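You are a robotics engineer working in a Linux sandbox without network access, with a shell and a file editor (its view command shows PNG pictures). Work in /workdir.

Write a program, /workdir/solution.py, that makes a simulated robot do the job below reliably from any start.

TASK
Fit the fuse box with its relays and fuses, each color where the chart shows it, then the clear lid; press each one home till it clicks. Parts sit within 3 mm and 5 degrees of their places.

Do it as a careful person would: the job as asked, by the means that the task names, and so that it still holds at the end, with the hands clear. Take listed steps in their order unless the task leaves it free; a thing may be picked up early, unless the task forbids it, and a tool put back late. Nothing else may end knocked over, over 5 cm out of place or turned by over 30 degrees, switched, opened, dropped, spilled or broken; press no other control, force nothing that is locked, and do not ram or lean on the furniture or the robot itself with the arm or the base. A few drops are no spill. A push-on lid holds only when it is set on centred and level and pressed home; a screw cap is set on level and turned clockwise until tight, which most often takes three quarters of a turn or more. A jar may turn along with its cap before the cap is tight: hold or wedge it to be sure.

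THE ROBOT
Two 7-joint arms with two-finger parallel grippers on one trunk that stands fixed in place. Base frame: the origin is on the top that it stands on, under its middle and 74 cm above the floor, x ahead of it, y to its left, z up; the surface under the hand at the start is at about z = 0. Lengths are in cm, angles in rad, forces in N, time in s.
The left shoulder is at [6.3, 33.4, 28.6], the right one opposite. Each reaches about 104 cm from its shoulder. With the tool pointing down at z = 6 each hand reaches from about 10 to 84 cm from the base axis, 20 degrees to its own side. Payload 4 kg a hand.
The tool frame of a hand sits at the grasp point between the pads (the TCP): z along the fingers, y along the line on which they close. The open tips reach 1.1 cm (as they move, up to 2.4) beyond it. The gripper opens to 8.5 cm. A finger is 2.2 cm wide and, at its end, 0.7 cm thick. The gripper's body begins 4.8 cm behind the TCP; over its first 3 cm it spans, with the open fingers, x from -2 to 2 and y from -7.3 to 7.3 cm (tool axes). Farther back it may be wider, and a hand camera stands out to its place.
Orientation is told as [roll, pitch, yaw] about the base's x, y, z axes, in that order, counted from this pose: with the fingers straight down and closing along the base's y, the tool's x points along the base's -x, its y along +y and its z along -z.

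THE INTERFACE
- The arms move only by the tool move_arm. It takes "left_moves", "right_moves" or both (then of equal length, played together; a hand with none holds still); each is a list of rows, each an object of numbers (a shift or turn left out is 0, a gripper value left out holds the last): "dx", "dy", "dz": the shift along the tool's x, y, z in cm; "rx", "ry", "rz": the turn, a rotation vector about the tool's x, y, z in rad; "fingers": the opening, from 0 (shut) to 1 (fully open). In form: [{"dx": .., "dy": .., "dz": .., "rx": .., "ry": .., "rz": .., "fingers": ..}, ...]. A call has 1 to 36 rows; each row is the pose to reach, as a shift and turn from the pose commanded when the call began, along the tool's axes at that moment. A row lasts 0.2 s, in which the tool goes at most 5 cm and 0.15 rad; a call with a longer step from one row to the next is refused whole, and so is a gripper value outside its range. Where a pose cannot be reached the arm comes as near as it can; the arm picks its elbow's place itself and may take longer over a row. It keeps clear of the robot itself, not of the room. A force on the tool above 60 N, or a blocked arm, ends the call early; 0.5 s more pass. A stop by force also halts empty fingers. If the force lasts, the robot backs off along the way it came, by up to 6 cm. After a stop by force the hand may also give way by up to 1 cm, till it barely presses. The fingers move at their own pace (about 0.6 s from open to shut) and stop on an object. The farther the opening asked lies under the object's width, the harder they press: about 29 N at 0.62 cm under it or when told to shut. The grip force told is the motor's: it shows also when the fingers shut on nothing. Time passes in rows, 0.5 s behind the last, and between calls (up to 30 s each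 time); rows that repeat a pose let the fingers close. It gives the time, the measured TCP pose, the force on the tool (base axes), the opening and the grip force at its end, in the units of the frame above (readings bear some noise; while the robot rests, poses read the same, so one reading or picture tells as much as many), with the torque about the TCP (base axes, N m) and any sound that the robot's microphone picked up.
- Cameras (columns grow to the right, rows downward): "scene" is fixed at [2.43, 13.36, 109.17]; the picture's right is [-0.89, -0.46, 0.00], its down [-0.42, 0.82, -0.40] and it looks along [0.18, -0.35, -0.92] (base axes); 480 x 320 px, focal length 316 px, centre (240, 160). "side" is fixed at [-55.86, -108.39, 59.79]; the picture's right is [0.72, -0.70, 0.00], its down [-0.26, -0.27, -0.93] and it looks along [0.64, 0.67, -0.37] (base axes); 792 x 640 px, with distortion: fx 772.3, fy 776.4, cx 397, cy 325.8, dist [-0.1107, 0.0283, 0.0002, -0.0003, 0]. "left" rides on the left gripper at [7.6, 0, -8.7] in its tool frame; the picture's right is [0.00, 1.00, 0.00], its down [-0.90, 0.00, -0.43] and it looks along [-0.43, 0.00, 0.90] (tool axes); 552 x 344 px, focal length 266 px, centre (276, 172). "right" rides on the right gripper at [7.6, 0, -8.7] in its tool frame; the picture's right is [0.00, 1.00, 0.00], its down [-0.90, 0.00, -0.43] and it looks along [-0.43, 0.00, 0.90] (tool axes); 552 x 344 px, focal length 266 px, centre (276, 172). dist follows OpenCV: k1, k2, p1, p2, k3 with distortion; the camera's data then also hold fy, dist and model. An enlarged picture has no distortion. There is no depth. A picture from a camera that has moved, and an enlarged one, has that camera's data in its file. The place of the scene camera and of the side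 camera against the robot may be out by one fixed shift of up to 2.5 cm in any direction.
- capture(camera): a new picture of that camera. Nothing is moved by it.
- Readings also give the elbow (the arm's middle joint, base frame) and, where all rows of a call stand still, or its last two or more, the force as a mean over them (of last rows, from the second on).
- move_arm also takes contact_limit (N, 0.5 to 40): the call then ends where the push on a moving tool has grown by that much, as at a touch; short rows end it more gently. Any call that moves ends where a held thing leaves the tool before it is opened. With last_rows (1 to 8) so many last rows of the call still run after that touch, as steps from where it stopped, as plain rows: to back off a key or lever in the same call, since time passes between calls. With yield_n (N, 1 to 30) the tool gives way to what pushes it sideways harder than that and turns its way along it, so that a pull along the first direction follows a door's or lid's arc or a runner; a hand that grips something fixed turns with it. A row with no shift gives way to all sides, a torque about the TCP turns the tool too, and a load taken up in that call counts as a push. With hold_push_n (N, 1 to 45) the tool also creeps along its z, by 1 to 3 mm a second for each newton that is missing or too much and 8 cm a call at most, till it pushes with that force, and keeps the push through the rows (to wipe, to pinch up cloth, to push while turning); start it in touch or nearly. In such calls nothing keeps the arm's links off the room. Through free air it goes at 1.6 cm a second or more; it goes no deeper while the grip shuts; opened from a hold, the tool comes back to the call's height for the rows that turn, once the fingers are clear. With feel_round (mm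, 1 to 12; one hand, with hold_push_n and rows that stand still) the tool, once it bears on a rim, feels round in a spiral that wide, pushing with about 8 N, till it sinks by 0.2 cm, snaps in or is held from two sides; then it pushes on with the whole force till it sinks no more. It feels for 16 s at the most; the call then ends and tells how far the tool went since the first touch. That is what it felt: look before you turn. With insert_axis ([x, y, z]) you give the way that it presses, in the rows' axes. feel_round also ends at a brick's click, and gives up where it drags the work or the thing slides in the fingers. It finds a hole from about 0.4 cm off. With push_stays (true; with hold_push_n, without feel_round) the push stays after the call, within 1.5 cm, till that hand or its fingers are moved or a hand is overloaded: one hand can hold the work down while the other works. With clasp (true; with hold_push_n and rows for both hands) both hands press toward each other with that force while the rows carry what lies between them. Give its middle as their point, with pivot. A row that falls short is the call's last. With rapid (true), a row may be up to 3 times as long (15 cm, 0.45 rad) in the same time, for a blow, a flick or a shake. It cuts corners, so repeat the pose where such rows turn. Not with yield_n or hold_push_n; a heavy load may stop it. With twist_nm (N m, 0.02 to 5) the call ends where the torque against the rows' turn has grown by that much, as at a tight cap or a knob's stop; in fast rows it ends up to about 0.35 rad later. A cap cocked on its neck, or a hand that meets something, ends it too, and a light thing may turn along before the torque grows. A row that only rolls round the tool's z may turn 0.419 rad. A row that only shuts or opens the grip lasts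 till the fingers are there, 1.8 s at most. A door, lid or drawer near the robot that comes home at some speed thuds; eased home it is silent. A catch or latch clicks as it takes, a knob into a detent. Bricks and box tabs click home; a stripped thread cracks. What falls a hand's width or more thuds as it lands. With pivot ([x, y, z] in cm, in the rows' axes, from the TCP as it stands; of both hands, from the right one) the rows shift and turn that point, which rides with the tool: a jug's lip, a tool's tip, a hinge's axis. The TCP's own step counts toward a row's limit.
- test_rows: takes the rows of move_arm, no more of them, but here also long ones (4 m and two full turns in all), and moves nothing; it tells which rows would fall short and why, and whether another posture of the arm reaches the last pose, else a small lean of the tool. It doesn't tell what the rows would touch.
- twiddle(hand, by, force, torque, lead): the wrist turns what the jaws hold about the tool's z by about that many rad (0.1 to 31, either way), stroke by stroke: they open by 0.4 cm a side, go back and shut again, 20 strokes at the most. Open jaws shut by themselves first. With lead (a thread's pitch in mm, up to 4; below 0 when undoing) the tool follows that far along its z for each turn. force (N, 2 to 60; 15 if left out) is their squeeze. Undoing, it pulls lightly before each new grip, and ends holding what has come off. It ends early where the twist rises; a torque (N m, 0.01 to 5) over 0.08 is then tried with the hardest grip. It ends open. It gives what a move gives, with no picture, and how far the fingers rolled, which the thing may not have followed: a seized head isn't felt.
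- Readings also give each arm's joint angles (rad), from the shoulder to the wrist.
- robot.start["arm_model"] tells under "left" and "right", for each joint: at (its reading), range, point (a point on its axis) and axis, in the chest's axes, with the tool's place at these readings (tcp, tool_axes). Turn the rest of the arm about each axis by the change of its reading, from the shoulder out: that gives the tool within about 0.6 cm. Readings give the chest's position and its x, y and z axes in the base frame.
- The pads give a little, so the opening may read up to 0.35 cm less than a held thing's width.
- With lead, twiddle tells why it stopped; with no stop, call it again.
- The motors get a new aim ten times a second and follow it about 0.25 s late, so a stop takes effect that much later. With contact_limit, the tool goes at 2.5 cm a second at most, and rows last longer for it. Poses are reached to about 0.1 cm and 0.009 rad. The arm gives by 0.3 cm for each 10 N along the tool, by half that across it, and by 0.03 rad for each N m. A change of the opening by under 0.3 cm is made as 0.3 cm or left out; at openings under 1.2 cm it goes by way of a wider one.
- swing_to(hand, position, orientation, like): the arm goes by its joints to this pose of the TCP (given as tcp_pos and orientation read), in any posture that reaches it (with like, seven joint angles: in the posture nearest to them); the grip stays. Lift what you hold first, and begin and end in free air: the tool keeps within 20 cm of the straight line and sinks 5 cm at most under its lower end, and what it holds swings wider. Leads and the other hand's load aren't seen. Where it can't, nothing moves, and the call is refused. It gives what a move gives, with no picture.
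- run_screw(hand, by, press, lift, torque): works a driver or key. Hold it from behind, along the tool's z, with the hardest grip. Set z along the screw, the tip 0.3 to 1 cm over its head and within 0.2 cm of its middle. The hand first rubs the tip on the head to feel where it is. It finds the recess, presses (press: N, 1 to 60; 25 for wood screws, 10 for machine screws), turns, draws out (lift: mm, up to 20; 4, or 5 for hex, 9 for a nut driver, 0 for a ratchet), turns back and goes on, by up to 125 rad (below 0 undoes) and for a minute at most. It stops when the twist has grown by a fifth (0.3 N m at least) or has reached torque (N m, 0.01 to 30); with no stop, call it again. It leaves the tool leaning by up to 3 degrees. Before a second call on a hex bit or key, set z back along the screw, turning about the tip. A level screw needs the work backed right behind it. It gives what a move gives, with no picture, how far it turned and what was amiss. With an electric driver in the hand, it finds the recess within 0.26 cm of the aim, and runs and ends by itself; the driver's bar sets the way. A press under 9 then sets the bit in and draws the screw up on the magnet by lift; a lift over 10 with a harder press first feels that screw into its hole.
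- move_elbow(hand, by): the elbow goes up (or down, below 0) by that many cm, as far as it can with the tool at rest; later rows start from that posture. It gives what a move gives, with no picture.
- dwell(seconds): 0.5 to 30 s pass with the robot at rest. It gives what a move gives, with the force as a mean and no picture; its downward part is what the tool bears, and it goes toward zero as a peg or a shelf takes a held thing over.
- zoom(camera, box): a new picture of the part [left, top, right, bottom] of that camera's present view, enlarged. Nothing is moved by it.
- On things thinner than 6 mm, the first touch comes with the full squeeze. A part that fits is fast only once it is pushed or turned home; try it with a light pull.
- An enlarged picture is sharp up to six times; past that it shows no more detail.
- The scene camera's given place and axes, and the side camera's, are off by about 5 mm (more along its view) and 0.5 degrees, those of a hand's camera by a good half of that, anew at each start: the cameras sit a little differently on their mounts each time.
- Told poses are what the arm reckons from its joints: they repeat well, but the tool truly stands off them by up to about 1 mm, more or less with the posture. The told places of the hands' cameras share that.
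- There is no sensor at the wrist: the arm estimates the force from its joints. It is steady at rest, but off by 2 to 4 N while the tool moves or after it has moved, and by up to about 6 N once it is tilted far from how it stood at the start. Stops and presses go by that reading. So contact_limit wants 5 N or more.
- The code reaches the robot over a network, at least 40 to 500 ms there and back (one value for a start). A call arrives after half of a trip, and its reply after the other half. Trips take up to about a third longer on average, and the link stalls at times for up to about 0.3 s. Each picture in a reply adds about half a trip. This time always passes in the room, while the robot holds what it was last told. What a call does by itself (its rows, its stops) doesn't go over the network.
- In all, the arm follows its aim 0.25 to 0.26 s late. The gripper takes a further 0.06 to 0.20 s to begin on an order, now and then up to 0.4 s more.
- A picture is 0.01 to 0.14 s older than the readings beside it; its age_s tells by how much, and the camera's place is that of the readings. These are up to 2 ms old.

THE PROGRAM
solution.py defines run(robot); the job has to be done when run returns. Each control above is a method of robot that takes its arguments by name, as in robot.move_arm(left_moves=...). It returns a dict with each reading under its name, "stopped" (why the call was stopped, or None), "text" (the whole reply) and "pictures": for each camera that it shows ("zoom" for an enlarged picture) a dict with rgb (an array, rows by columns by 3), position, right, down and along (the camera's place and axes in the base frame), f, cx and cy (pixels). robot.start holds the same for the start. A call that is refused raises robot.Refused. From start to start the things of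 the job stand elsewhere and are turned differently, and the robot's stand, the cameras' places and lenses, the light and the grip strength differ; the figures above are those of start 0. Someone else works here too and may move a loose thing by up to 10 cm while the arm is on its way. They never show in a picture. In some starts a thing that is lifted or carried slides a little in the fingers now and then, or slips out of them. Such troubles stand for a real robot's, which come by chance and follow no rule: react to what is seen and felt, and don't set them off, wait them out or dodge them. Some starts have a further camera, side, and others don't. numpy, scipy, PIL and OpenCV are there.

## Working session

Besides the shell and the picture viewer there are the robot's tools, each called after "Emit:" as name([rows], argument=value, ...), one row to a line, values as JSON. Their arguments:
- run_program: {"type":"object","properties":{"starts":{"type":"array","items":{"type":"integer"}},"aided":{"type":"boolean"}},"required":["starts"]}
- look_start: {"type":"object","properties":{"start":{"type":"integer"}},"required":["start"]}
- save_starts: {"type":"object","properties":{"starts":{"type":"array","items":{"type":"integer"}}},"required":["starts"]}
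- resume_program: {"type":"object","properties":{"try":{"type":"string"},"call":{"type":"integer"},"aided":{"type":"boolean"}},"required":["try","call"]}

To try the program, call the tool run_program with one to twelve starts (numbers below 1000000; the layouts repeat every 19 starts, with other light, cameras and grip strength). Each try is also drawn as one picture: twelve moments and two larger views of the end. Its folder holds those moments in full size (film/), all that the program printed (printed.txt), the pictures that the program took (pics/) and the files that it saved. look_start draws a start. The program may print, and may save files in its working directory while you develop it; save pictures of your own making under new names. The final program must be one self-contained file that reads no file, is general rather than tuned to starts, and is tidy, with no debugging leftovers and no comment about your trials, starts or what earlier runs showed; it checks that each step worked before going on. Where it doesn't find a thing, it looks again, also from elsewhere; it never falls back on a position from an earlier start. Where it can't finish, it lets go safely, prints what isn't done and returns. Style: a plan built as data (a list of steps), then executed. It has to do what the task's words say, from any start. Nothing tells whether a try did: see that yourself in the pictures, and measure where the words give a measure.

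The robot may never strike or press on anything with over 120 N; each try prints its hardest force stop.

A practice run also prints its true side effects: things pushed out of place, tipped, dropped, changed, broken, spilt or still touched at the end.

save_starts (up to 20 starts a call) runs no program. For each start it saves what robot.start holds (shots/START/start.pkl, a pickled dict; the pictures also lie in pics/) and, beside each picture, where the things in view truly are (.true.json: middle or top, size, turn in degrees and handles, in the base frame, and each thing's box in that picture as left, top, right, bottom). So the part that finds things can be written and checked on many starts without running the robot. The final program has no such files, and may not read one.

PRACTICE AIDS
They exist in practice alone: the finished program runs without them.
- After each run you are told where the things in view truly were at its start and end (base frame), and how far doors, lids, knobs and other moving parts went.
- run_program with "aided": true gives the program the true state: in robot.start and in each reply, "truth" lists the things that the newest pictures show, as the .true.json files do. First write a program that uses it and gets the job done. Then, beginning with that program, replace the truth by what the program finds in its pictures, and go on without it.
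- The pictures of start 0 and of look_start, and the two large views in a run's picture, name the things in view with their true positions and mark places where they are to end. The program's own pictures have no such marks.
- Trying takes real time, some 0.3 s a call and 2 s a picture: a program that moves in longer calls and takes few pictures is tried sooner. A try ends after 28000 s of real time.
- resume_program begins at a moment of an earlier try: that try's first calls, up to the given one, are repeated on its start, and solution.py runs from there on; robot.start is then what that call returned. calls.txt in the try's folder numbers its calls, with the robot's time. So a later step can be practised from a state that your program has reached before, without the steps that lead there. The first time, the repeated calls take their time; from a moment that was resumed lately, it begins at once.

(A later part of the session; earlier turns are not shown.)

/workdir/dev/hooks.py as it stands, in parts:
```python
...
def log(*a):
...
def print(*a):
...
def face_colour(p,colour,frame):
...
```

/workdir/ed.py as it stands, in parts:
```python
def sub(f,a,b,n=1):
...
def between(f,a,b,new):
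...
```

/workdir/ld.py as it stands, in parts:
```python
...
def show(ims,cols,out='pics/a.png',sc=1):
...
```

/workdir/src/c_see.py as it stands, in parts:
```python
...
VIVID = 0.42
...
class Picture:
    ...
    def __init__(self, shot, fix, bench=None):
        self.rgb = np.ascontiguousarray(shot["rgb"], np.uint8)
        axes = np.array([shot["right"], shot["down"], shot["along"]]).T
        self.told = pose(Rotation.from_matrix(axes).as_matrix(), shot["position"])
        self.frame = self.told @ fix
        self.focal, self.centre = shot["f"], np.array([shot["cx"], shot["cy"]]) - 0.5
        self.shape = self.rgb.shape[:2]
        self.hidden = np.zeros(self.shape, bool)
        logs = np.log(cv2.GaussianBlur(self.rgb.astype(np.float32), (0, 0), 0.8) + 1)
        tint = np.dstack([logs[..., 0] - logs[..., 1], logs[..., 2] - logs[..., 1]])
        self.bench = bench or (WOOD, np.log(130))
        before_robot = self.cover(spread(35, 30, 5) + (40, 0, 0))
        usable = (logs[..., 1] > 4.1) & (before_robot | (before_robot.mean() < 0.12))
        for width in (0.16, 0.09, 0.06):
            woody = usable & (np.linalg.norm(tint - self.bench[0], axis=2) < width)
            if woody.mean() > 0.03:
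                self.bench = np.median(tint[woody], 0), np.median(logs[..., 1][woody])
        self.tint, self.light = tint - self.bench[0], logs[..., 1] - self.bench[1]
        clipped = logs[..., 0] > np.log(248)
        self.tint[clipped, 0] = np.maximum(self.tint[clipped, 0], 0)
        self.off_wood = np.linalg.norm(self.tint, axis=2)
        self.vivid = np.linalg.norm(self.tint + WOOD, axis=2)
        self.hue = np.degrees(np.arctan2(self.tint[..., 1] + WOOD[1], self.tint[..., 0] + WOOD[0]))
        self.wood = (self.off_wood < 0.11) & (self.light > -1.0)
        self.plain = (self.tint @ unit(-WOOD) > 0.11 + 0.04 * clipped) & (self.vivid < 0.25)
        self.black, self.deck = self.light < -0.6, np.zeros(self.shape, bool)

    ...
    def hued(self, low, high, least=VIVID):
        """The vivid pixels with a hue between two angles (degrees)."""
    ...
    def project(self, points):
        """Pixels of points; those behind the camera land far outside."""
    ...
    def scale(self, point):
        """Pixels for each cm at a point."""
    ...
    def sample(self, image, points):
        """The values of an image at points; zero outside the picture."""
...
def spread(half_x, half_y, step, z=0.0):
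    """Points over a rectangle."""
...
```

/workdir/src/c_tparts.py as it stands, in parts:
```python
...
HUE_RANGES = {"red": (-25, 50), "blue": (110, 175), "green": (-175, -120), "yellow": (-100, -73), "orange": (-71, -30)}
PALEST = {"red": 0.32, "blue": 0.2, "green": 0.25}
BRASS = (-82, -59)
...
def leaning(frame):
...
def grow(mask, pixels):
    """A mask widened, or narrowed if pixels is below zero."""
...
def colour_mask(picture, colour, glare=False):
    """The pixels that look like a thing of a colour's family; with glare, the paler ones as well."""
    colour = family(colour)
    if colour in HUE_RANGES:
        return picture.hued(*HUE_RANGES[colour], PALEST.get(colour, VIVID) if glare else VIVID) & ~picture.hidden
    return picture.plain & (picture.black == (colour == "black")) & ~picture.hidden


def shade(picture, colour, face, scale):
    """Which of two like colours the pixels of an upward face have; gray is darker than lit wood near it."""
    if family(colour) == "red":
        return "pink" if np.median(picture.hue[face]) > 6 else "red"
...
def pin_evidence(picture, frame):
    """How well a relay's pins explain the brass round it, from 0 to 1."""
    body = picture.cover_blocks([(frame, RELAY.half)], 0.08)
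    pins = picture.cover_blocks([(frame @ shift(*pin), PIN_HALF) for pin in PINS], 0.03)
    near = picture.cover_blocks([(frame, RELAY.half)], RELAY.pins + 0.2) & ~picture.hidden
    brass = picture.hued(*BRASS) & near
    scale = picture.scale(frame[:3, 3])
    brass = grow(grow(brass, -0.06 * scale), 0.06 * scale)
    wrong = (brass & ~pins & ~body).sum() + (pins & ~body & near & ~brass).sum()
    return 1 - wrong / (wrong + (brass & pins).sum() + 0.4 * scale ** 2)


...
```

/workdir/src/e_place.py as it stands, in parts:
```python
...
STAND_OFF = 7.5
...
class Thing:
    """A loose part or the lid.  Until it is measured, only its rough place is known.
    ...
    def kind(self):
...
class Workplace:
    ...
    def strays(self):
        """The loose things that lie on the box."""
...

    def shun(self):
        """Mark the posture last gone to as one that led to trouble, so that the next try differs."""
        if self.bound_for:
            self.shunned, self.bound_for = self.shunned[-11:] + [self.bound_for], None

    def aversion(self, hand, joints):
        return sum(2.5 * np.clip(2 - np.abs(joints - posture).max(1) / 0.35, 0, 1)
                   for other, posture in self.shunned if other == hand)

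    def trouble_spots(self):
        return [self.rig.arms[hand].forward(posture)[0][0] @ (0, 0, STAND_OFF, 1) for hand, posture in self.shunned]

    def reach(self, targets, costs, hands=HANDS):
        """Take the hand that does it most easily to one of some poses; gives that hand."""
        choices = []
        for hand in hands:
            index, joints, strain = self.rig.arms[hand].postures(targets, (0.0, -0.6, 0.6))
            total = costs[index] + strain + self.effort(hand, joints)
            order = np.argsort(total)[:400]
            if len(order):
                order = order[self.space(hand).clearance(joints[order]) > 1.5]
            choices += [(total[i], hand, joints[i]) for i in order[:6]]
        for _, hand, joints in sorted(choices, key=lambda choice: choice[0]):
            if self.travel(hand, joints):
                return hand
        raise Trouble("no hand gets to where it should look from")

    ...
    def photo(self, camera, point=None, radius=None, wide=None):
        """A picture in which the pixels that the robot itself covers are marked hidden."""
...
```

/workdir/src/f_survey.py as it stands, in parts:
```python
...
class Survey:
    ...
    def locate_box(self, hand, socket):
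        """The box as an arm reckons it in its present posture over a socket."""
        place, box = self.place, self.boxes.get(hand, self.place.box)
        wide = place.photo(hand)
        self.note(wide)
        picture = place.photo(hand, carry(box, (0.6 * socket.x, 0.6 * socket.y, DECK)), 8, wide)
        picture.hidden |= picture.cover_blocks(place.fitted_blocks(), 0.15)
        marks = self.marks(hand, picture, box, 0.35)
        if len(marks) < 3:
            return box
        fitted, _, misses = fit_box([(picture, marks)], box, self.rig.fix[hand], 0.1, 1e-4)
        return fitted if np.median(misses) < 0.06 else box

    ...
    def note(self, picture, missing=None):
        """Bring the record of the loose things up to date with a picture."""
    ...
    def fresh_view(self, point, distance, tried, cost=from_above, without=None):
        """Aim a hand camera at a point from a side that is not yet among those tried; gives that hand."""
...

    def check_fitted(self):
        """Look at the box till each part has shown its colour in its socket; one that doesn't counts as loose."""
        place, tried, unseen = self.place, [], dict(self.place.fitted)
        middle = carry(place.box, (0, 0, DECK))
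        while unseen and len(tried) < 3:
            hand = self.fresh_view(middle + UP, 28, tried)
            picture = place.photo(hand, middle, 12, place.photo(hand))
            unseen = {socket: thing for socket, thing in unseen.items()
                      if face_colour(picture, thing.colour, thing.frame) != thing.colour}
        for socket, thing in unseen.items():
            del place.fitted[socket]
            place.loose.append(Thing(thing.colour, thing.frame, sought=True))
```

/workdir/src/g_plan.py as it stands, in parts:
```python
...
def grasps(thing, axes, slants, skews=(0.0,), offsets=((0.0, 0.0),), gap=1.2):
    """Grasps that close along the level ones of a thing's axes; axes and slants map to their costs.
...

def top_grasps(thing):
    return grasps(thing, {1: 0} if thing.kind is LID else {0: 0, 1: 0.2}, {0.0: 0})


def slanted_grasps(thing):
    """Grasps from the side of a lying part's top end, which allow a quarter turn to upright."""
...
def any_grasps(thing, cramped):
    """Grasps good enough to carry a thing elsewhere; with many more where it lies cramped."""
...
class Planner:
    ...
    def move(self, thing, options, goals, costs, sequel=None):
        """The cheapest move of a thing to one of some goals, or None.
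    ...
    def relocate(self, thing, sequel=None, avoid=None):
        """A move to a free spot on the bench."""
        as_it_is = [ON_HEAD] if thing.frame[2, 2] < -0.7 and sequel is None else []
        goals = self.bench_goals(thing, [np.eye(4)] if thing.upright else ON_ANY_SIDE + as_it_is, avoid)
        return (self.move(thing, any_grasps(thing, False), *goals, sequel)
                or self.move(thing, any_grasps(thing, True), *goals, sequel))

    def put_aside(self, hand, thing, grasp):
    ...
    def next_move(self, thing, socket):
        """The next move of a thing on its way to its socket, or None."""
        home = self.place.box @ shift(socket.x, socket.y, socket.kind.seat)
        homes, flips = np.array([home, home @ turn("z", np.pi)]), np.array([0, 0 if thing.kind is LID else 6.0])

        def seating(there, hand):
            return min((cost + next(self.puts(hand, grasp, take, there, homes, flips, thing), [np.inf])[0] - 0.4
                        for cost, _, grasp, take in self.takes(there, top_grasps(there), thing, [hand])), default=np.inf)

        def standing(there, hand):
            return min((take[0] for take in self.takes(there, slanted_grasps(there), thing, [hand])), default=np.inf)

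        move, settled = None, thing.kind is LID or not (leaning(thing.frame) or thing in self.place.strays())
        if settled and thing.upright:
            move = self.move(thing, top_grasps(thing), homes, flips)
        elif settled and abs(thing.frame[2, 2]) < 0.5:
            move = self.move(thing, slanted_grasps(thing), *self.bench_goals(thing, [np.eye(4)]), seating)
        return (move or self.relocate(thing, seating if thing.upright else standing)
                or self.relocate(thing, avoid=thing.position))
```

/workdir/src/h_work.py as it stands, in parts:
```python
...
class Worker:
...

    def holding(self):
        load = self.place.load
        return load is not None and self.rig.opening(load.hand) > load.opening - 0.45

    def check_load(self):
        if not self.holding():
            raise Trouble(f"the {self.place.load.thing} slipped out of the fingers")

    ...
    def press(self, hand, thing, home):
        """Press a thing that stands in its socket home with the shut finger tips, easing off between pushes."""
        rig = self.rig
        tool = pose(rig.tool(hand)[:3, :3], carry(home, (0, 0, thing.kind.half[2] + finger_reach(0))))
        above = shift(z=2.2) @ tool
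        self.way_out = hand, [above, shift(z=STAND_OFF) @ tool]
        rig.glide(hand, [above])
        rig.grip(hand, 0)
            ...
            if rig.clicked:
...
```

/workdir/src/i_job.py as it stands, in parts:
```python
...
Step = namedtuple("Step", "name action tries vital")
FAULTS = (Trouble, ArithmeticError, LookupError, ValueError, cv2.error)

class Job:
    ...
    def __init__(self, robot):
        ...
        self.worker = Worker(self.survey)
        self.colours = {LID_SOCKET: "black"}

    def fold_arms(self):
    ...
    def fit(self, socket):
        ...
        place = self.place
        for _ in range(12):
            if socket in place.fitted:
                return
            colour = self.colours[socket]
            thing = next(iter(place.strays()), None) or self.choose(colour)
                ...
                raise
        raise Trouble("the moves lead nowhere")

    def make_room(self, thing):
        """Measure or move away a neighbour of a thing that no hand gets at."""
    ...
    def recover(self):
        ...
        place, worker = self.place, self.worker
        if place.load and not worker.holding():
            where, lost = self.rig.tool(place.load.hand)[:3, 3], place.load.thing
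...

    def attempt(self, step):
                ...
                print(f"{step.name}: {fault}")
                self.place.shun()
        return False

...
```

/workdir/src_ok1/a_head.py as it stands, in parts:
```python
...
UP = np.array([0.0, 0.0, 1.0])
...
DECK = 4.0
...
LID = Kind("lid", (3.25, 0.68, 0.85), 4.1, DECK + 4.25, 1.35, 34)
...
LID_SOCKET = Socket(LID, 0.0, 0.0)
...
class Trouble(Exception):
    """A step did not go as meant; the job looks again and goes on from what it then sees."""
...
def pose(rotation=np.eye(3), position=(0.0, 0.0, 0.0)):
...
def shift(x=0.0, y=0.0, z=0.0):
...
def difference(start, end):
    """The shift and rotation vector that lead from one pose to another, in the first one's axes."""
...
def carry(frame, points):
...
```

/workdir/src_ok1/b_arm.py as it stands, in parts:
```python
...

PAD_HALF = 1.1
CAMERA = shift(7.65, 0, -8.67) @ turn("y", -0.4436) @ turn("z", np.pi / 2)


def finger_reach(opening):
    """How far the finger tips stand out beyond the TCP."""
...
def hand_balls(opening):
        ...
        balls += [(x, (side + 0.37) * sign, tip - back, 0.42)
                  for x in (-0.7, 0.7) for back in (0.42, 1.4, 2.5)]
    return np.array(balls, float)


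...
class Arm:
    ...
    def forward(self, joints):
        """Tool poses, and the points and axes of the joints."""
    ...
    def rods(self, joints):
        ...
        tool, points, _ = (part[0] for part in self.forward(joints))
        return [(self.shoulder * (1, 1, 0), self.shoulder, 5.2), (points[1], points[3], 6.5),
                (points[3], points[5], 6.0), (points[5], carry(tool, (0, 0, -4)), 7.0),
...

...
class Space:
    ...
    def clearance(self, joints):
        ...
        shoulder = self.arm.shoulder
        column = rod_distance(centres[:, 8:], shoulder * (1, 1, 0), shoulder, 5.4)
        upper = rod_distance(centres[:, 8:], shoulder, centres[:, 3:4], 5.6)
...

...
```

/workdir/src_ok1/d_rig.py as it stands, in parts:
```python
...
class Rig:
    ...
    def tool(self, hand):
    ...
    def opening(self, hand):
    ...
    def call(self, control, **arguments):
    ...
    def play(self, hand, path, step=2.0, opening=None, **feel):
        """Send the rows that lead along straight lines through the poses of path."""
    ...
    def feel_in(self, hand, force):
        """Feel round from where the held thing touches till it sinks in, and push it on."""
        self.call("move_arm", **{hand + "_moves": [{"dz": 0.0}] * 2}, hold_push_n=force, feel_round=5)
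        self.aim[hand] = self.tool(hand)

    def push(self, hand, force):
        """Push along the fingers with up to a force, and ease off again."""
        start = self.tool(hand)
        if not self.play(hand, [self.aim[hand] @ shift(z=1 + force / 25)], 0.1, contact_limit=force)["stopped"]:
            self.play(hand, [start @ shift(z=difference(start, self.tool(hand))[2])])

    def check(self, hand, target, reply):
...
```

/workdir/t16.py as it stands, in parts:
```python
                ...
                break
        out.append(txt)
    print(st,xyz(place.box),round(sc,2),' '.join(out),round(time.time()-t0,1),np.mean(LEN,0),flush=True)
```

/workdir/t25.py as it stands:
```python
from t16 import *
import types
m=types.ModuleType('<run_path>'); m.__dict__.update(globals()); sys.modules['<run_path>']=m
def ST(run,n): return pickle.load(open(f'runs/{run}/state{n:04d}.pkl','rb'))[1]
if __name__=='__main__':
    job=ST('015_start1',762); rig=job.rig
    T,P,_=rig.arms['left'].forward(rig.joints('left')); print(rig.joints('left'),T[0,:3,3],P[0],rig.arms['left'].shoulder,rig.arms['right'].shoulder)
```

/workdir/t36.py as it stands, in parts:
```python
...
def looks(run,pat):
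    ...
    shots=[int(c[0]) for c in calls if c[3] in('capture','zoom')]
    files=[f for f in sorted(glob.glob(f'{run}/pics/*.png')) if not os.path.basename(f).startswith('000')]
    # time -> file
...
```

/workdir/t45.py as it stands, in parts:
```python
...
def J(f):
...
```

View /workdir/pics/a.png

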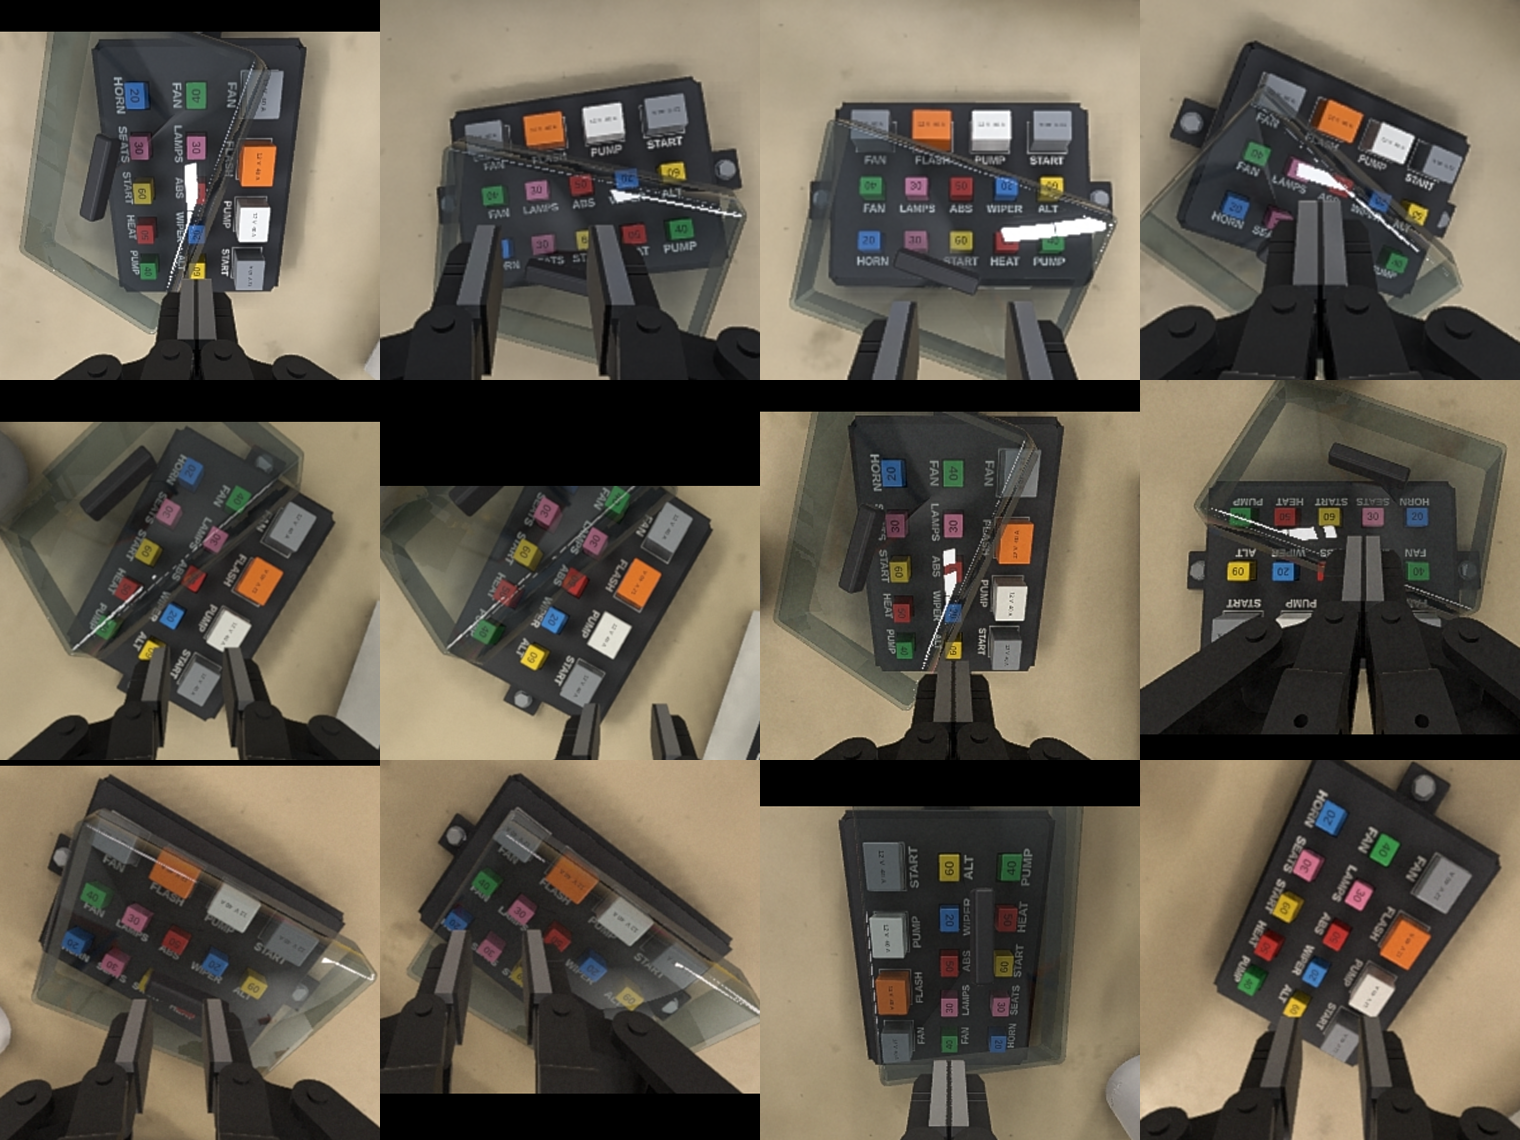

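```bash
cd /workdir
cat > t46.py <<'P'
from t45 import *
import random
random.seed(1)
rows=[]
for run in sorted(glob.glob('runs/02[02]_*'))+sorted(glob.glob('runs/015_*')):
    fs=glob.glob(run+'/pics/*.png'); random.shuffle(fs); st={}
    for f in fs[:150]:
        im=cv2.imread(f)[:,:,::-1]; cam=f.split('_')[-1][:-4]
        p=J(f[:-4]+'.json')
        r=im[...,0]>=250; g=im[...,1]>=250
        st.setdefault(cam,[]).append((np.exp(p.bench[1]),r.mean(),g.mean(),f))
    print(run,{c:(np.percentile([x[0] for x in v],[50,100]).round().tolist(),round(max(x[1] for x in v),3),round(max(x[2] for x in v),3)) for c,v in st.items()})
    rows+=[x for v in st.values() for x in v]
rows.sort(key=lambda x:-x[1]); ims=[]
seen=Counter()
for x in rows:
    k=x[3].split('/')[1]
    if seen[k]<2 and len(ims)<12:
        seen[k]+=1; p=J(x[3][:-4]+'.json'); im=cv2.resize(p.rgb,(368,230)); cv2.putText(im,f"{x[3][9:30]} {x[0]:.0f}",(2,14),0,.5,(255,0,0),1); ims.append(im)
show(ims,4)
P
python3 t46.py | sed 's/np.float64//g'
```

```text
runs/020_start19 {'left': ([138.0, 159.0], (0.003), (0.005)), 'right': ([143.0, 173.0], (0.004), (0.001)), 'zoom': ([147.0, 174.0], (0.049), (0.017)), 'scene': ([108.0, 109.0], (0.0), (0.0)), 'side': ([135.0, 135.0], (0.0), (0.0))}
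runs/020_start22 {'zoom': ([154.0, 178.0], (0.018), (0.019)), 'right': ([147.0, 165.0], (0.0), (0.0)), 'left': ([145.0, 178.0], (0.001), (0.001)), 'scene': ([125.0, 126.0], (0.0), (0.0))}
runs/020_start25 {'zoom': ([192.0, 234.0], (0.704), (0.067)), 'left': ([195.0, 217.0], (0.395), (0.079)), 'scene': ([145.0, 146.0], (0.001), (0.001)), 'right': ([185.0, 209.0], (0.205), (0.044))}
runs/020_start28 {'zoom': ([145.0, 168.0], (0.04), (0.008)), 'left': ([139.0, 152.0], (0.011), (0.009)), 'right': ([144.0, 163.0], (0.0), (0.0)), 'side': ([114.0, 114.0], (0.0), (0.0)), 'scene': ([112.0, 112.0], (0.0), (0.0))}
runs/020_start32 {'left': ([150.0, 176.0], (0.008), (0.012)), 'right': ([134.0, 159.0], (0.005), (0.006)), 'zoom': ([141.0, 171.0], (0.012), (0.013)), 'side': ([129.0, 129.0], (0.0), (0.0)), 'scene': ([109.0, 109.0], (0.0), (0.0))}
runs/020_start35 {'zoom': ([146.0, 187.0], (0.009), (0.009)), 'left': ([134.0, 159.0], (0.004), (0.005)), 'right': ([137.0, 155.0], (0.01), (0.015)), 'side': ([109.0, 109.0], (0.0), (0.0)), 'scene': ([124.0, 124.0], (0.0), (0.0))}
runs/022_start15 {'right': ([160.0, 186.0], (0.032), (0.005)), 'zoom': ([158.0, 189.0], (0.051), (0.024)), 'left': ([140.0, 167.0], (0.003), (0.003)), 'scene': ([135.0, 138.0], (0.0), (0.0))}
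runs/022_start2 {'right': ([203.0, 221.0], (0.42), (0.041)), 'zoom': ([203.0, 230.0], (0.687), (0.151)), 'left': ([197.0, 220.0], (0.372), (0.04)), 'scene': ([164.0, 165.0], (0.001), (0.001)), 'side': ([146.0, 146.0], (0.0), (0.0))}
runs/022_start5 {'zoom': ([165.0, 196.0], (0.016), (0.014)), 'scene': ([133.0, 134.0], (0.0), (0.0)), 'left': ([165.0, 184.0], (0.005), (0.004)), 'right': ([176.0, 178.0], (0.0), (0.0))}
runs/022_start6 {'right': ([163.0, 190.0], (0.001), (0.001)), 'zoom': ([157.0, 191.0], (0.026), (0.024)), 'left': ([155.0, 166.0], (0.001), (0.001)), 'scene': ([123.0, 124.0], (0.0), (0.0))}
runs/022_start7 {'left': ([146.0, 163.0], (0.001), (0.001)), 'zoom': ([168.0, 190.0], (0.013), (0.011)), 'right': ([146.0, 161.0], (0.001), (0.001)), 'side': ([118.0, 118.0], (0.0), (0.0)), 'scene': ([134.0, 134.0], (0.0), (0.0))}
runs/022_start8 {'zoom': ([147.0, 177.0], (0.098), (0.017)), 'left': ([148.0, 159.0], (0.0), (0.0)), 'right': ([151.0, 171.0], (0.005), (0.004)), 'side': ([124.0, 124.0], (0.0), (0.0))}
runs/015_start1 {'right': ([146.0, 176.0], (0.018), (0.019)), 'left': ([153.0, 172.0], (0.005), (0.005)), 'zoom': ([154.0, 174.0], (0.036), (0.036)), 'scene': ([107.0, 107.0], (0.0), (0.0)), 'side': ([151.0, 151.0], (0.0), (0.0))}
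runs/015_start4 {'zoom': ([183.0, 208.0], (0.109), (0.019)), 'left': ([172.0, 193.0], (0.052), (0.005)), 'right': ([160.0, 189.0], (0.032), (0.011)), 'scene': ([155.0, 155.0], (0.0), (0.0))}
```

View /workdir/pics/a.png

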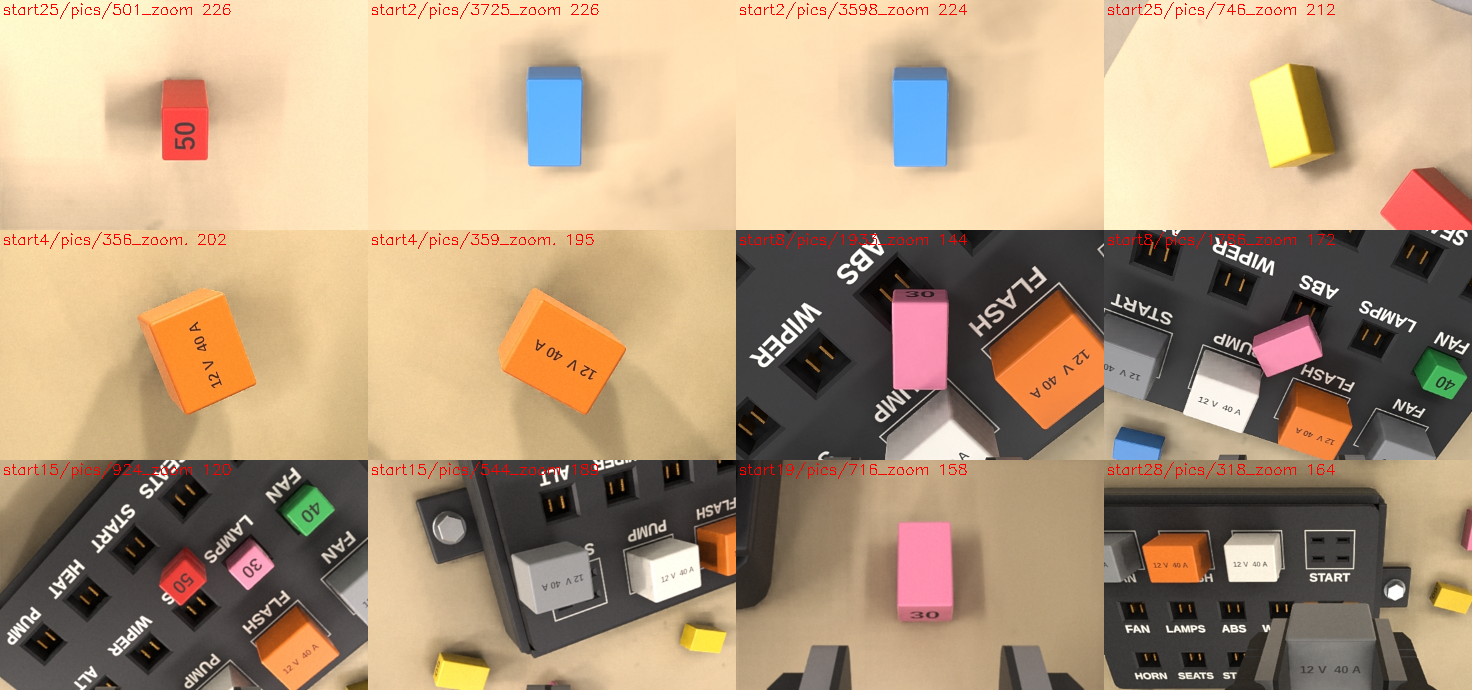

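```bash
cd /workdir; cat > t47.py <<'P'
from t45 import *
import random
random.seed(1); H=0; rows=[]
for run in ('runs/020_start25','runs/022_start2','runs/015_start4'):
    fs=glob.glob(run+'/pics/*.png'); random.shuffle(fs); bench=None
    for f in fs[:400]:
        p=J(f[:-4]+'.json'); c=cv2.GaussianBlur(p.rgb,(0,0),.8)[...,0]>247
        m=c&(p.vivid<.3)
        H=H+np.histogram(p.tint[...,1][m],np.arange(-.04,.34,.02))[0]
        mid=grow(m&(p.tint[...,1]>.12)&(p.tint[...,1]<.168),-2)
        rows.append((mid.mean(),f,mid,p))
        rows=sorted(rows,key=lambda r:-r[0])[:24]
print(dict(zip(np.arange(-.04,.34,.02).round(2).tolist(),(H//1000).tolist())))
ims=[]
for a,f,mid,p in rows:
    im=p.rgb.copy(); im[grow(mid,2)&~mid]=(255,0,0); im=cv2.resize(im,(248,155)); cv2.putText(im,f"{f[14:26]} {p.bench[0].round(2)}",(2,12),0,.38,(0,0,255),1); ims.append(im)
show(ims,6)
P
python3 t47.py
```

```text
{-0.04: 15, -0.02: 3129, 0.0: 5928, 0.02: 581, 0.04: 67, 0.06: 33, 0.08: 19, 0.1: 13, 0.12: 313, 0.14: 548, 0.16: 290, 0.18: 317, 0.2: 302, 0.22: 67, 0.24: 39, 0.26: 20, 0.28: 10, 0.3: 11}
```

View /workdir/pics/a.png

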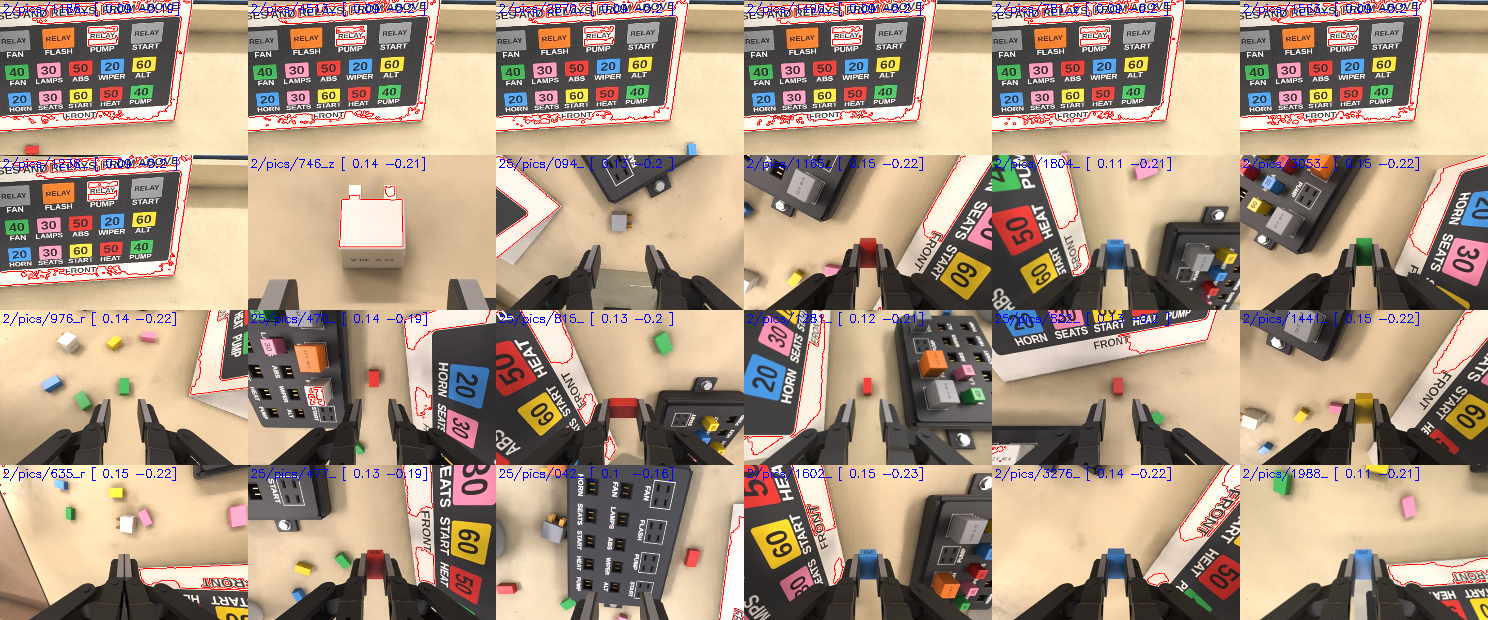

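```bash
cd /workdir; cat ed.py; cp -r src src_bak2; python3 - <<'P'
from ed import *
sub('c_see','''        clipped = logs[..., 0] > np.log(248)
        self.tint[clipped, 0] = np.maximum(self.tint[clipped, 0], 0)
''','''        self.clipped = logs[..., 0] > np.log(248)
        self.tint[self.clipped, 0] = np.maximum(self.tint[self.clipped, 0], 0)
''')
sub('c_see','> 0.11 + 0.04 * clipped)','> 0.11 - 0.02 * self.clipped)')
sub('c_t','''    if colour in HUE_RANGES:
        return picture.hued(*HUE_RANGES[colour], PALEST.get(colour, VIVID) if glare else VIVID) & ~picture.hidden
    return picture.plain & (picture.black == (colour == "black")) & ~picture.hidden
''','''    if colour in HUE_RANGES:
        mask = picture.hued(*HUE_RANGES[colour], PALEST.get(colour, VIVID) if glare else VIVID)
    else:
        mask = picture.plain & (picture.black == (colour == "black"))
    if glare and colour == "red":
        mask |= picture.clipped & (picture.tint[..., 1] > 0.27)
    return mask & ~picture.hidden
''')
sub('c_t','''    brass = picture.hued(*BRASS) & near
''','''    brass = (picture.hued(*BRASS) | (picture.clipped & picture.plain & ~body)) & near
''')
sub('b_','''                  for x in (-0.7, 0.7) for back in (0.42, 1.4, 2.5)]
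''','''                  for x in (-0.7, 0.7) for back in (0.42, 1.4, 2.5)]
        balls += [(x, (side + 0.6) * sign, tip - 0.2, 0.2) for x in (-0.98, 0.98)]
''')
sub('b_','''shoulder * (1, 1, 0), self.shoulder, 5.2)''','''shoulder * (1, 1, 0), self.shoulder, COLUMN)''')
sub('b_','''shoulder * (1, 1, 0), shoulder, 5.4)''','''shoulder * (1, 1, 0), shoulder, COLUMN)''')
sub('b_','''PAD_HALF = 1.1
''','''PAD_HALF = 1.1
COLUMN = 6.2
''')
sub('g_','''def top_grasps(thing):
    return grasps(thing, {1: 0} if thing.kind is LID else {0: 0, 1: 0.2}, {0.0: 0})
''','''def top_grasps(thing):
    """Grasps with which an upright thing can be set in; a little slanted where the arm needs the room."""
    axes = {1: 0} if thing.kind is LID else {0: 0, 1: 0.2}
    return grasps(thing, axes, {0.0: 0}) + grasps(thing, axes, {0.25: 5, -0.25: 5}, offsets=((0.0, 0.2),))
''')
sub('d_','''        """Feel round from where the held thing touches till it sinks in, and push it on."""
        self.call("move_arm", **{hand + "_moves": [{"dz": 0.0}] * 2}, hold_push_n=force, feel_round=5)
''','''        """Feel round from where the held thing touches till it sinks in, and push it on down."""
        self.call("move_arm", **{hand + "_moves": [{"dz": 0.0}] * 2}, hold_push_n=force, feel_round=5,
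                  insert_axis=(-self.aim[hand][2, :3]).tolist())
''')
sub('d_','''        """Push along the fingers with up to a force, and ease off again."""
        start = self.tool(hand)
        if not self.play(hand, [self.aim[hand] @ shift(z=1 + force / 25)], 0.1, contact_limit=force)["stopped"]:
            self.play(hand, [start @ shift(z=difference(start, self.tool(hand))[2])])
''','''        """Push down with up to a force, and ease off again."""
        start = self.tool(hand)
        if not self.play(hand, [shift(z=-1 - force / 25) @ self.aim[hand]], 0.1, contact_limit=force)["stopped"]:
            self.play(hand, [shift(z=(self.tool(hand) - start)[2, 3]) @ start])
''')
sub('h_','''        tool = pose(rig.tool(hand)[:3, :3], carry(home, (0, 0, thing.kind.half[2] + finger_reach(0))))
''','''        tool = pose(rig.tool(hand)[:3, :3], carry(home, (0, 0, thing.kind.half[2]))) @ shift(z=-finger_reach(0))
''')
between('f_','    def check_fitted',None,'''    def check_fitted(self):
        """Look at the box; a part counts as loose if every view shows its place empty or another colour there."""
        def belied(thing):
            top = carry(thing.frame, spread(0.6, 0.5, 0.1, thing.kind.half[2]))
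            return (picture.sample(colour_mask(picture, "black"), top).mean() > 0.7
                    or face_colour(picture, thing.colour, thing.frame) not in (None, thing.colour))

        place, tried, doubted = self.place, [], dict(self.place.fitted)
        middle = carry(place.box, (0, 0, DECK))
        while doubted and len(tried) < 3:
            hand = self.fresh_view(middle + UP, 28, tried)
            picture = place.photo(hand, middle, 12, place.photo(hand))
            doubted = {socket: thing for socket, thing in doubted.items() if belied(thing)}
        for socket, thing in doubted.items():
            del place.fitted[socket]
            place.loose.append(Thing(thing.colour, thing.frame, sought=True))
''')
sub('f_','''        self.note(wide)
        if thing not in place.loose:''','''        self.note(wide, thing.colour if thing.sought and not known else None)
        if thing not in place.loose:''')
P
python3 t35.py 'runs/022_start2/face30*.pkl' 'runs/022_start2/face06*.pkl'; sed -i "s/        out.append(txt)/        else: txt+='!LOOP'\n        out.append(txt)/" t16.py; cat both.sh
```

```text
def sub(f,a,b,n=1):
    f=f if '/' in f else __import__('glob').glob(f'/workdir/src/{f}*')[0]
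    s=open(f).read(); assert s.count(a)>=1,(f,a); assert n!=1 or s.count(a)==1,(f,a,s.count(a)); open(f,'w').write(s.replace(a,b))
def between(f,a,b,new):
    f=f if '/' in f else __import__('glob').glob(f'/workdir/src/{f}*')[0]
    s=open(f).read(); assert s.count(a)==1,(f,a,s.count(a)); i=s.index(a); j=s.index(b,i) if b else len(s); open(f,'w').write(s[:i]+new+s[j:])
(python3 t16.py 0 1 2 3 4 5 6 7 8 > o1.txt 2>&1 &) ; python3 t16.py 9 10 11 12 13 14 15 16 17 18 > o2.txt 2>&1; while pgrep -f t16.py >/dev/null; do sleep 2; done; cat o1.txt o2.txt | cut -d']' -f2-
```

View /workdir/pics/a.png

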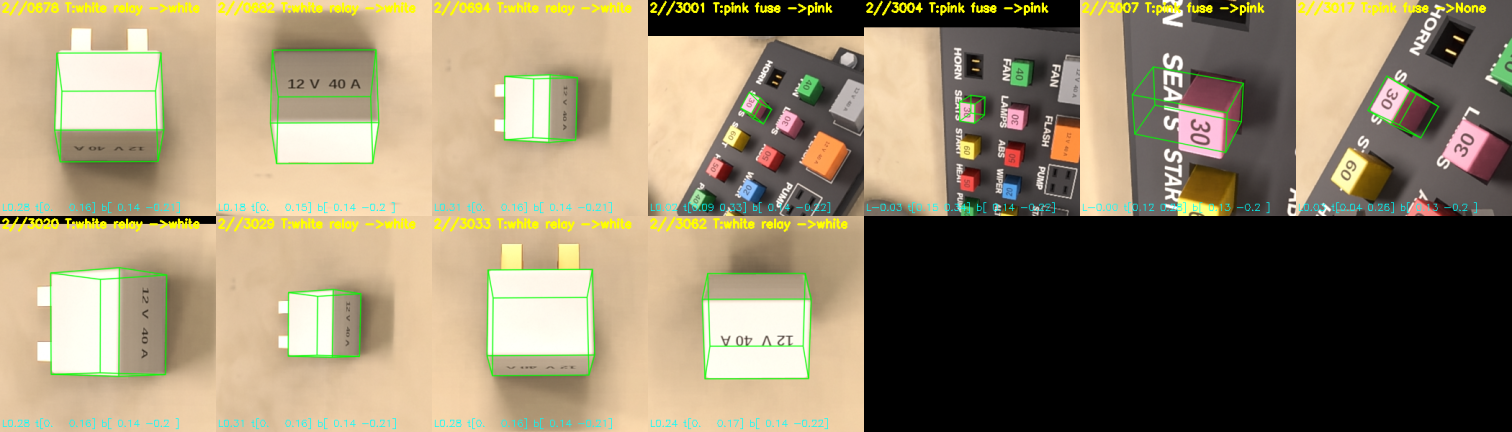

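```bash
cd /workdir; python3 - <<'P'
from ed import *
between('e_','    def shun(self)','    def reach(self','''    def shun(self):
        """Mark the posture last gone to as one that led to trouble, so that the next try differs."""
        if self.bound_for:
            hand, posture = self.bound_for
            self.shunned = self.shunned[-11:] + [(hand, posture, self.rig.arms[hand].forward(posture)[0][0])]
        self.bound_for = None

    def aversion(self, hand, joints):
        """The cost of postures that are like a shunned one, or that bring the fingers to the same place."""
        cost, tools = 0.0, self.rig.arms[hand].forward(joints)[0] if self.shunned else None
        for other, posture, tool in self.shunned:
            cost += 2.0 * (other == hand) * np.clip(2 - np.abs(joints - posture).max(1) / 0.35, 0, 1)
            cost += 1.5 * ((np.abs((tools * tool).sum(1)[:, 1:3]).min(1) > 0.99)
                           & (np.linalg.norm((tools - tool)[:, :3, 3], axis=1) < 0.5))
        return cost

    def trouble_spots(self):
        return [carry(tool, (0, 0, STAND_OFF)) for _, _, tool in self.shunned]

''')
sub('g_','''        return (self.move(thing, any_grasps(thing, False), *goals, sequel)
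                or self.move(thing, any_grasps(thing, True), *goals, sequel))
''','''        return ((thing.mishaps < 3 and self.move(thing, any_grasps(thing, False), *goals, sequel))
                or self.move(thing, any_grasps(thing, True), *goals, sequel))
''')
sub('g_','''        move, settled = None, thing.kind is LID or not (leaning(thing.frame) or thing in self.place.strays())
''','''        move, settled = None, not (leaning(thing.frame) or thing in self.place.strays())
''')
sub('h_','''    def holding(self):
        load = self.place.load
        return load is not None and self.rig.opening(load.hand) > load.opening - 0.45

    def check_load(self):
        if not self.holding():
''','''    def slipped(self):
        load = self.place.load
        return load is not None and self.rig.opening(load.hand) < load.opening - 0.45

    def check_load(self):
        if self.slipped():
''')
sub('i_','''        if place.load and not worker.holding():''','''        if worker.slipped():''')
sub('i_','''                self.place.shun()
''','''                if not self.worker.slipped():
                    self.place.shun()
''')
sub('i_','''        for _ in range(12):
            if socket in place.fitted:
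                return
            colour''','''        while socket not in place.fitted:
            self.rounds[socket] += 1
            if self.rounds[socket] > MOST_ROUNDS:
                raise Trouble("the moves lead nowhere")
            colour''')
sub('i_','''                raise
        raise Trouble("the moves lead nowhere")
''','''                raise
''')
sub('i_','''        self.colours = {LID_SOCKET: "black"}
''','''        self.colours, self.rounds = {LID_SOCKET: "black"}, Counter()
''')
sub('i_','''FAULTS =''','''MOST_ROUNDS = 45
FAULTS =''')
P
grep -n "holding" src/*.py dev/*.py; (bash both.sh > both.txt 2>&1 &); sleep 420; cat o1.txt o2.txt | cut -c1-150
```

```text
0 [ 28.9  -7.5 -91.1] 0.91 RRR LLL LLL LLL LL LLL LLL R6RR RRR RRR LLL LLL LLL LLL L 42.3 [1.262 1.661 0.069]
1 [ 23.8  -7.8 -88.9] 0.9 RRR L6RR L6R RRR RRR L7RR RRR RRR L6LR RR RR RL8R R6RR RR6L L 49.4 [1.28  1.837 0.074]
2 [ 18.7  17.1 -90.8] 0.92 RRR L6LR RRR RRR L7R RRR RRR RRR RRR RR7R6 RRR RR sRRR LRR L7 102.4 [1.26  1.825 0.07 ]
3 [ 52.8   6.8 179.2] 0.83 RRL LLL LL LLL RR RR RR RRR RRR RLL LLL RR RRR RR RR 25.6 [1.236 1.816 0.067]
4 [ 28.6  26.  -86.3] 0.56 LL LRR RRR LLL RRR RR RRR R6R RRR L6R RRR RRR RR RR L 92.5 [1.227 1.817 0.068]
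5 [ 52.5   6.4 178.5] 0.89 LL LLL RRR LLL LL LL LL LL LL LRR LLL RR RLL green:missing LL 25.1 [1.228 1.81  0.066]
6 [ 23.5   2.3 -89.3] 0.84 RRR sRRR RRR RRR LLL LRR sL6LL LL RL RRR LL LLL LLL LLL L 51.8 [1.239 1.809 0.077]
9 [  51.5    6.2 -176.1] 0.83 LLL LL LLL LLL LLL LL LL L9L LLL LL LL LL LLL LLL L6L 25.8 [1.189 1.679 0.052]
10 [ 52.7   6.6 178.5] 0.84 LLL LL LLL LLL LLL LL LLL LL LLL LLL LLL LLL RR RRR RR 33.0 [1.143 1.7   0.052]
11 [  51.8    6.6 -177.5] 0.8 LLL LLL LLL LLL LLL LLL LLL LLL LL LLL LLL LL RRR RRR LL 27.9 [1.168 1.717 0.051]
12 [ 52.3   6.1 178.9] 0.88 LLL LL LLL LLL R6R RR RR sRRR RR RRR RLL RRR RR RR RR 26.6 [1.17  1.733 0.051]
13 [ 28.4  -7.2 -89.3] 0.85 L10R RLL LRR RRR RR RRR LLL LLL LL LL R7R RR R8L7L LLL L 40.4 [1.202 1.773 0.069]
14 [ 52.7   6.3 177.5] 0.81 LLL LLL LLL LL LL LL LL LL LLL LLL LLL LLL LL RR LL 28.3 [1.202 1.769 0.067]
15 [ 28.7  15.9 -87.5] 0.86 RRR RRR LLL LLL LLR RLL LLL LL LL LLR RR LR RRR RRR L 67.5 [1.201 1.741 0.067]
16 [ 23.5  -7.4 -93.2] 0.86 RRR RR RRR L9L LLL L6LL RR LLL R7LL LL LLL LLL LL LLL L 47.7 [1.217 1.769 0.073]
17 [ 28.4   2.9 -90.7] 0.87 RRR RRR LLL LLL LL LLL RRR R7R RRR RR RR LLL LL RR L 25.3 [1.214 1.751 0.071]
18 [ 28.6   6.2 -88.2] 0.88 LL LL RRR LLL LLL LRR RRR RRR LLL LLL LLL LL LLL R6R L 34.3 [1.211 1.737 0.072]
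```

```bash
cd /workdir; cat > t48.py <<'P'
from t45 import *
CASES={5:(1610,(52.5,6.4)),6:(1680,(23.5,2.3)),15:(1690,(28.7,15.9))}
def views(s):
    c0,box=CASES[s]; pt=np.array([*box,6.]); out=[]
    fs=[f for f in glob.glob(f'runs/022_start{s}/pics/*_left.json')+glob.glob(f'runs/022_start{s}/pics/*_right.json') if c0<int(f.split('/')[-1].split('_')[0])<(2150 if s==5 else 2600)]
    for f in sorted(fs):
        d=json.load(open(f)); v=pt-d['position']; r=np.linalg.norm(v); z=v@d['along']; u=266*v@d['right']/z; w=266*v@d['down']/z
        if z>0 and r<42 and abs(u)<190 and -120<w<-10: out.append((r,f,-v/r))
    out.sort(key=lambda o:o[0]); used=[]
    for r,f,o in out:
        if all(o@u[2]<.97 for u in used): used.append((r,f,o))
    return used
if __name__=='__main__':
    ims=[]
    for s in CASES:
        V=views(s); print(s,[(round(r),f[-14:],o.round(2)) for r,f,o in V]); pt=np.array([*CASES[s][1],6.])
        for r,f,o in V[:5]:
            p=J(f); u=p.project(pt).astype(int); k=int(16*p.scale(pt))
            ims.append(cv2.resize(np.pad(p.rgb,((k,k),(k,k),(0,0)))[u[1]:u[1]+2*k,u[0]:u[0]+2*k],(300,300),interpolation=cv2.INTER_CUBIC))
        while len(ims)%5: ims.append(ims[-1]*0)
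    show(ims,5)
P
python3 t48.py; cat o1.txt | tail -2 | cut -c1-150
```

```text
5 [(27, '1663_left.json', array([ 0.27, -0.01,  0.96])), (36, '2128_left.json', array([-0.01,  0.28,  0.96])), (42, '1692_left.json', array([-0.49, -0.15,  0.86]))]
6 [(20, '692_right.json', array([ 0.17, -0.37,  0.91])), (24, '554_right.json', array([ 0.07, -0.02,  1.  ])), (25, '970_right.json', array([ 0.31, -0.1 ,  0.94])), (27, '1733_left.json', array([0.01, 0.27, 0.96])), (37, '2488_left.json', array([0.28, 0.2 , 0.94]))]
15 [(24, '971_right.json', array([0.3 , 0.05, 0.95])), (27, '1717_left.json', array([ 0.  , -0.24,  0.97])), (37, '1932_left.json', array([0.11, 0.3 , 0.95]))]
6 [ 23.5   2.3 -89.3] 0.84 RRR sRRR RRR RRR LLL LRR sL6LL LL RL RRR LL LLL LLL LLL L 51.8 [1.239 1.809 0.077]
7 [ 23.1  -7.7 -91.8] 0.91 LLL LLL LL R10RR RR RR RRR RR RRL RR RRR LLL LLL LLL L 26.5 [1.24  1.8   0.075]
```

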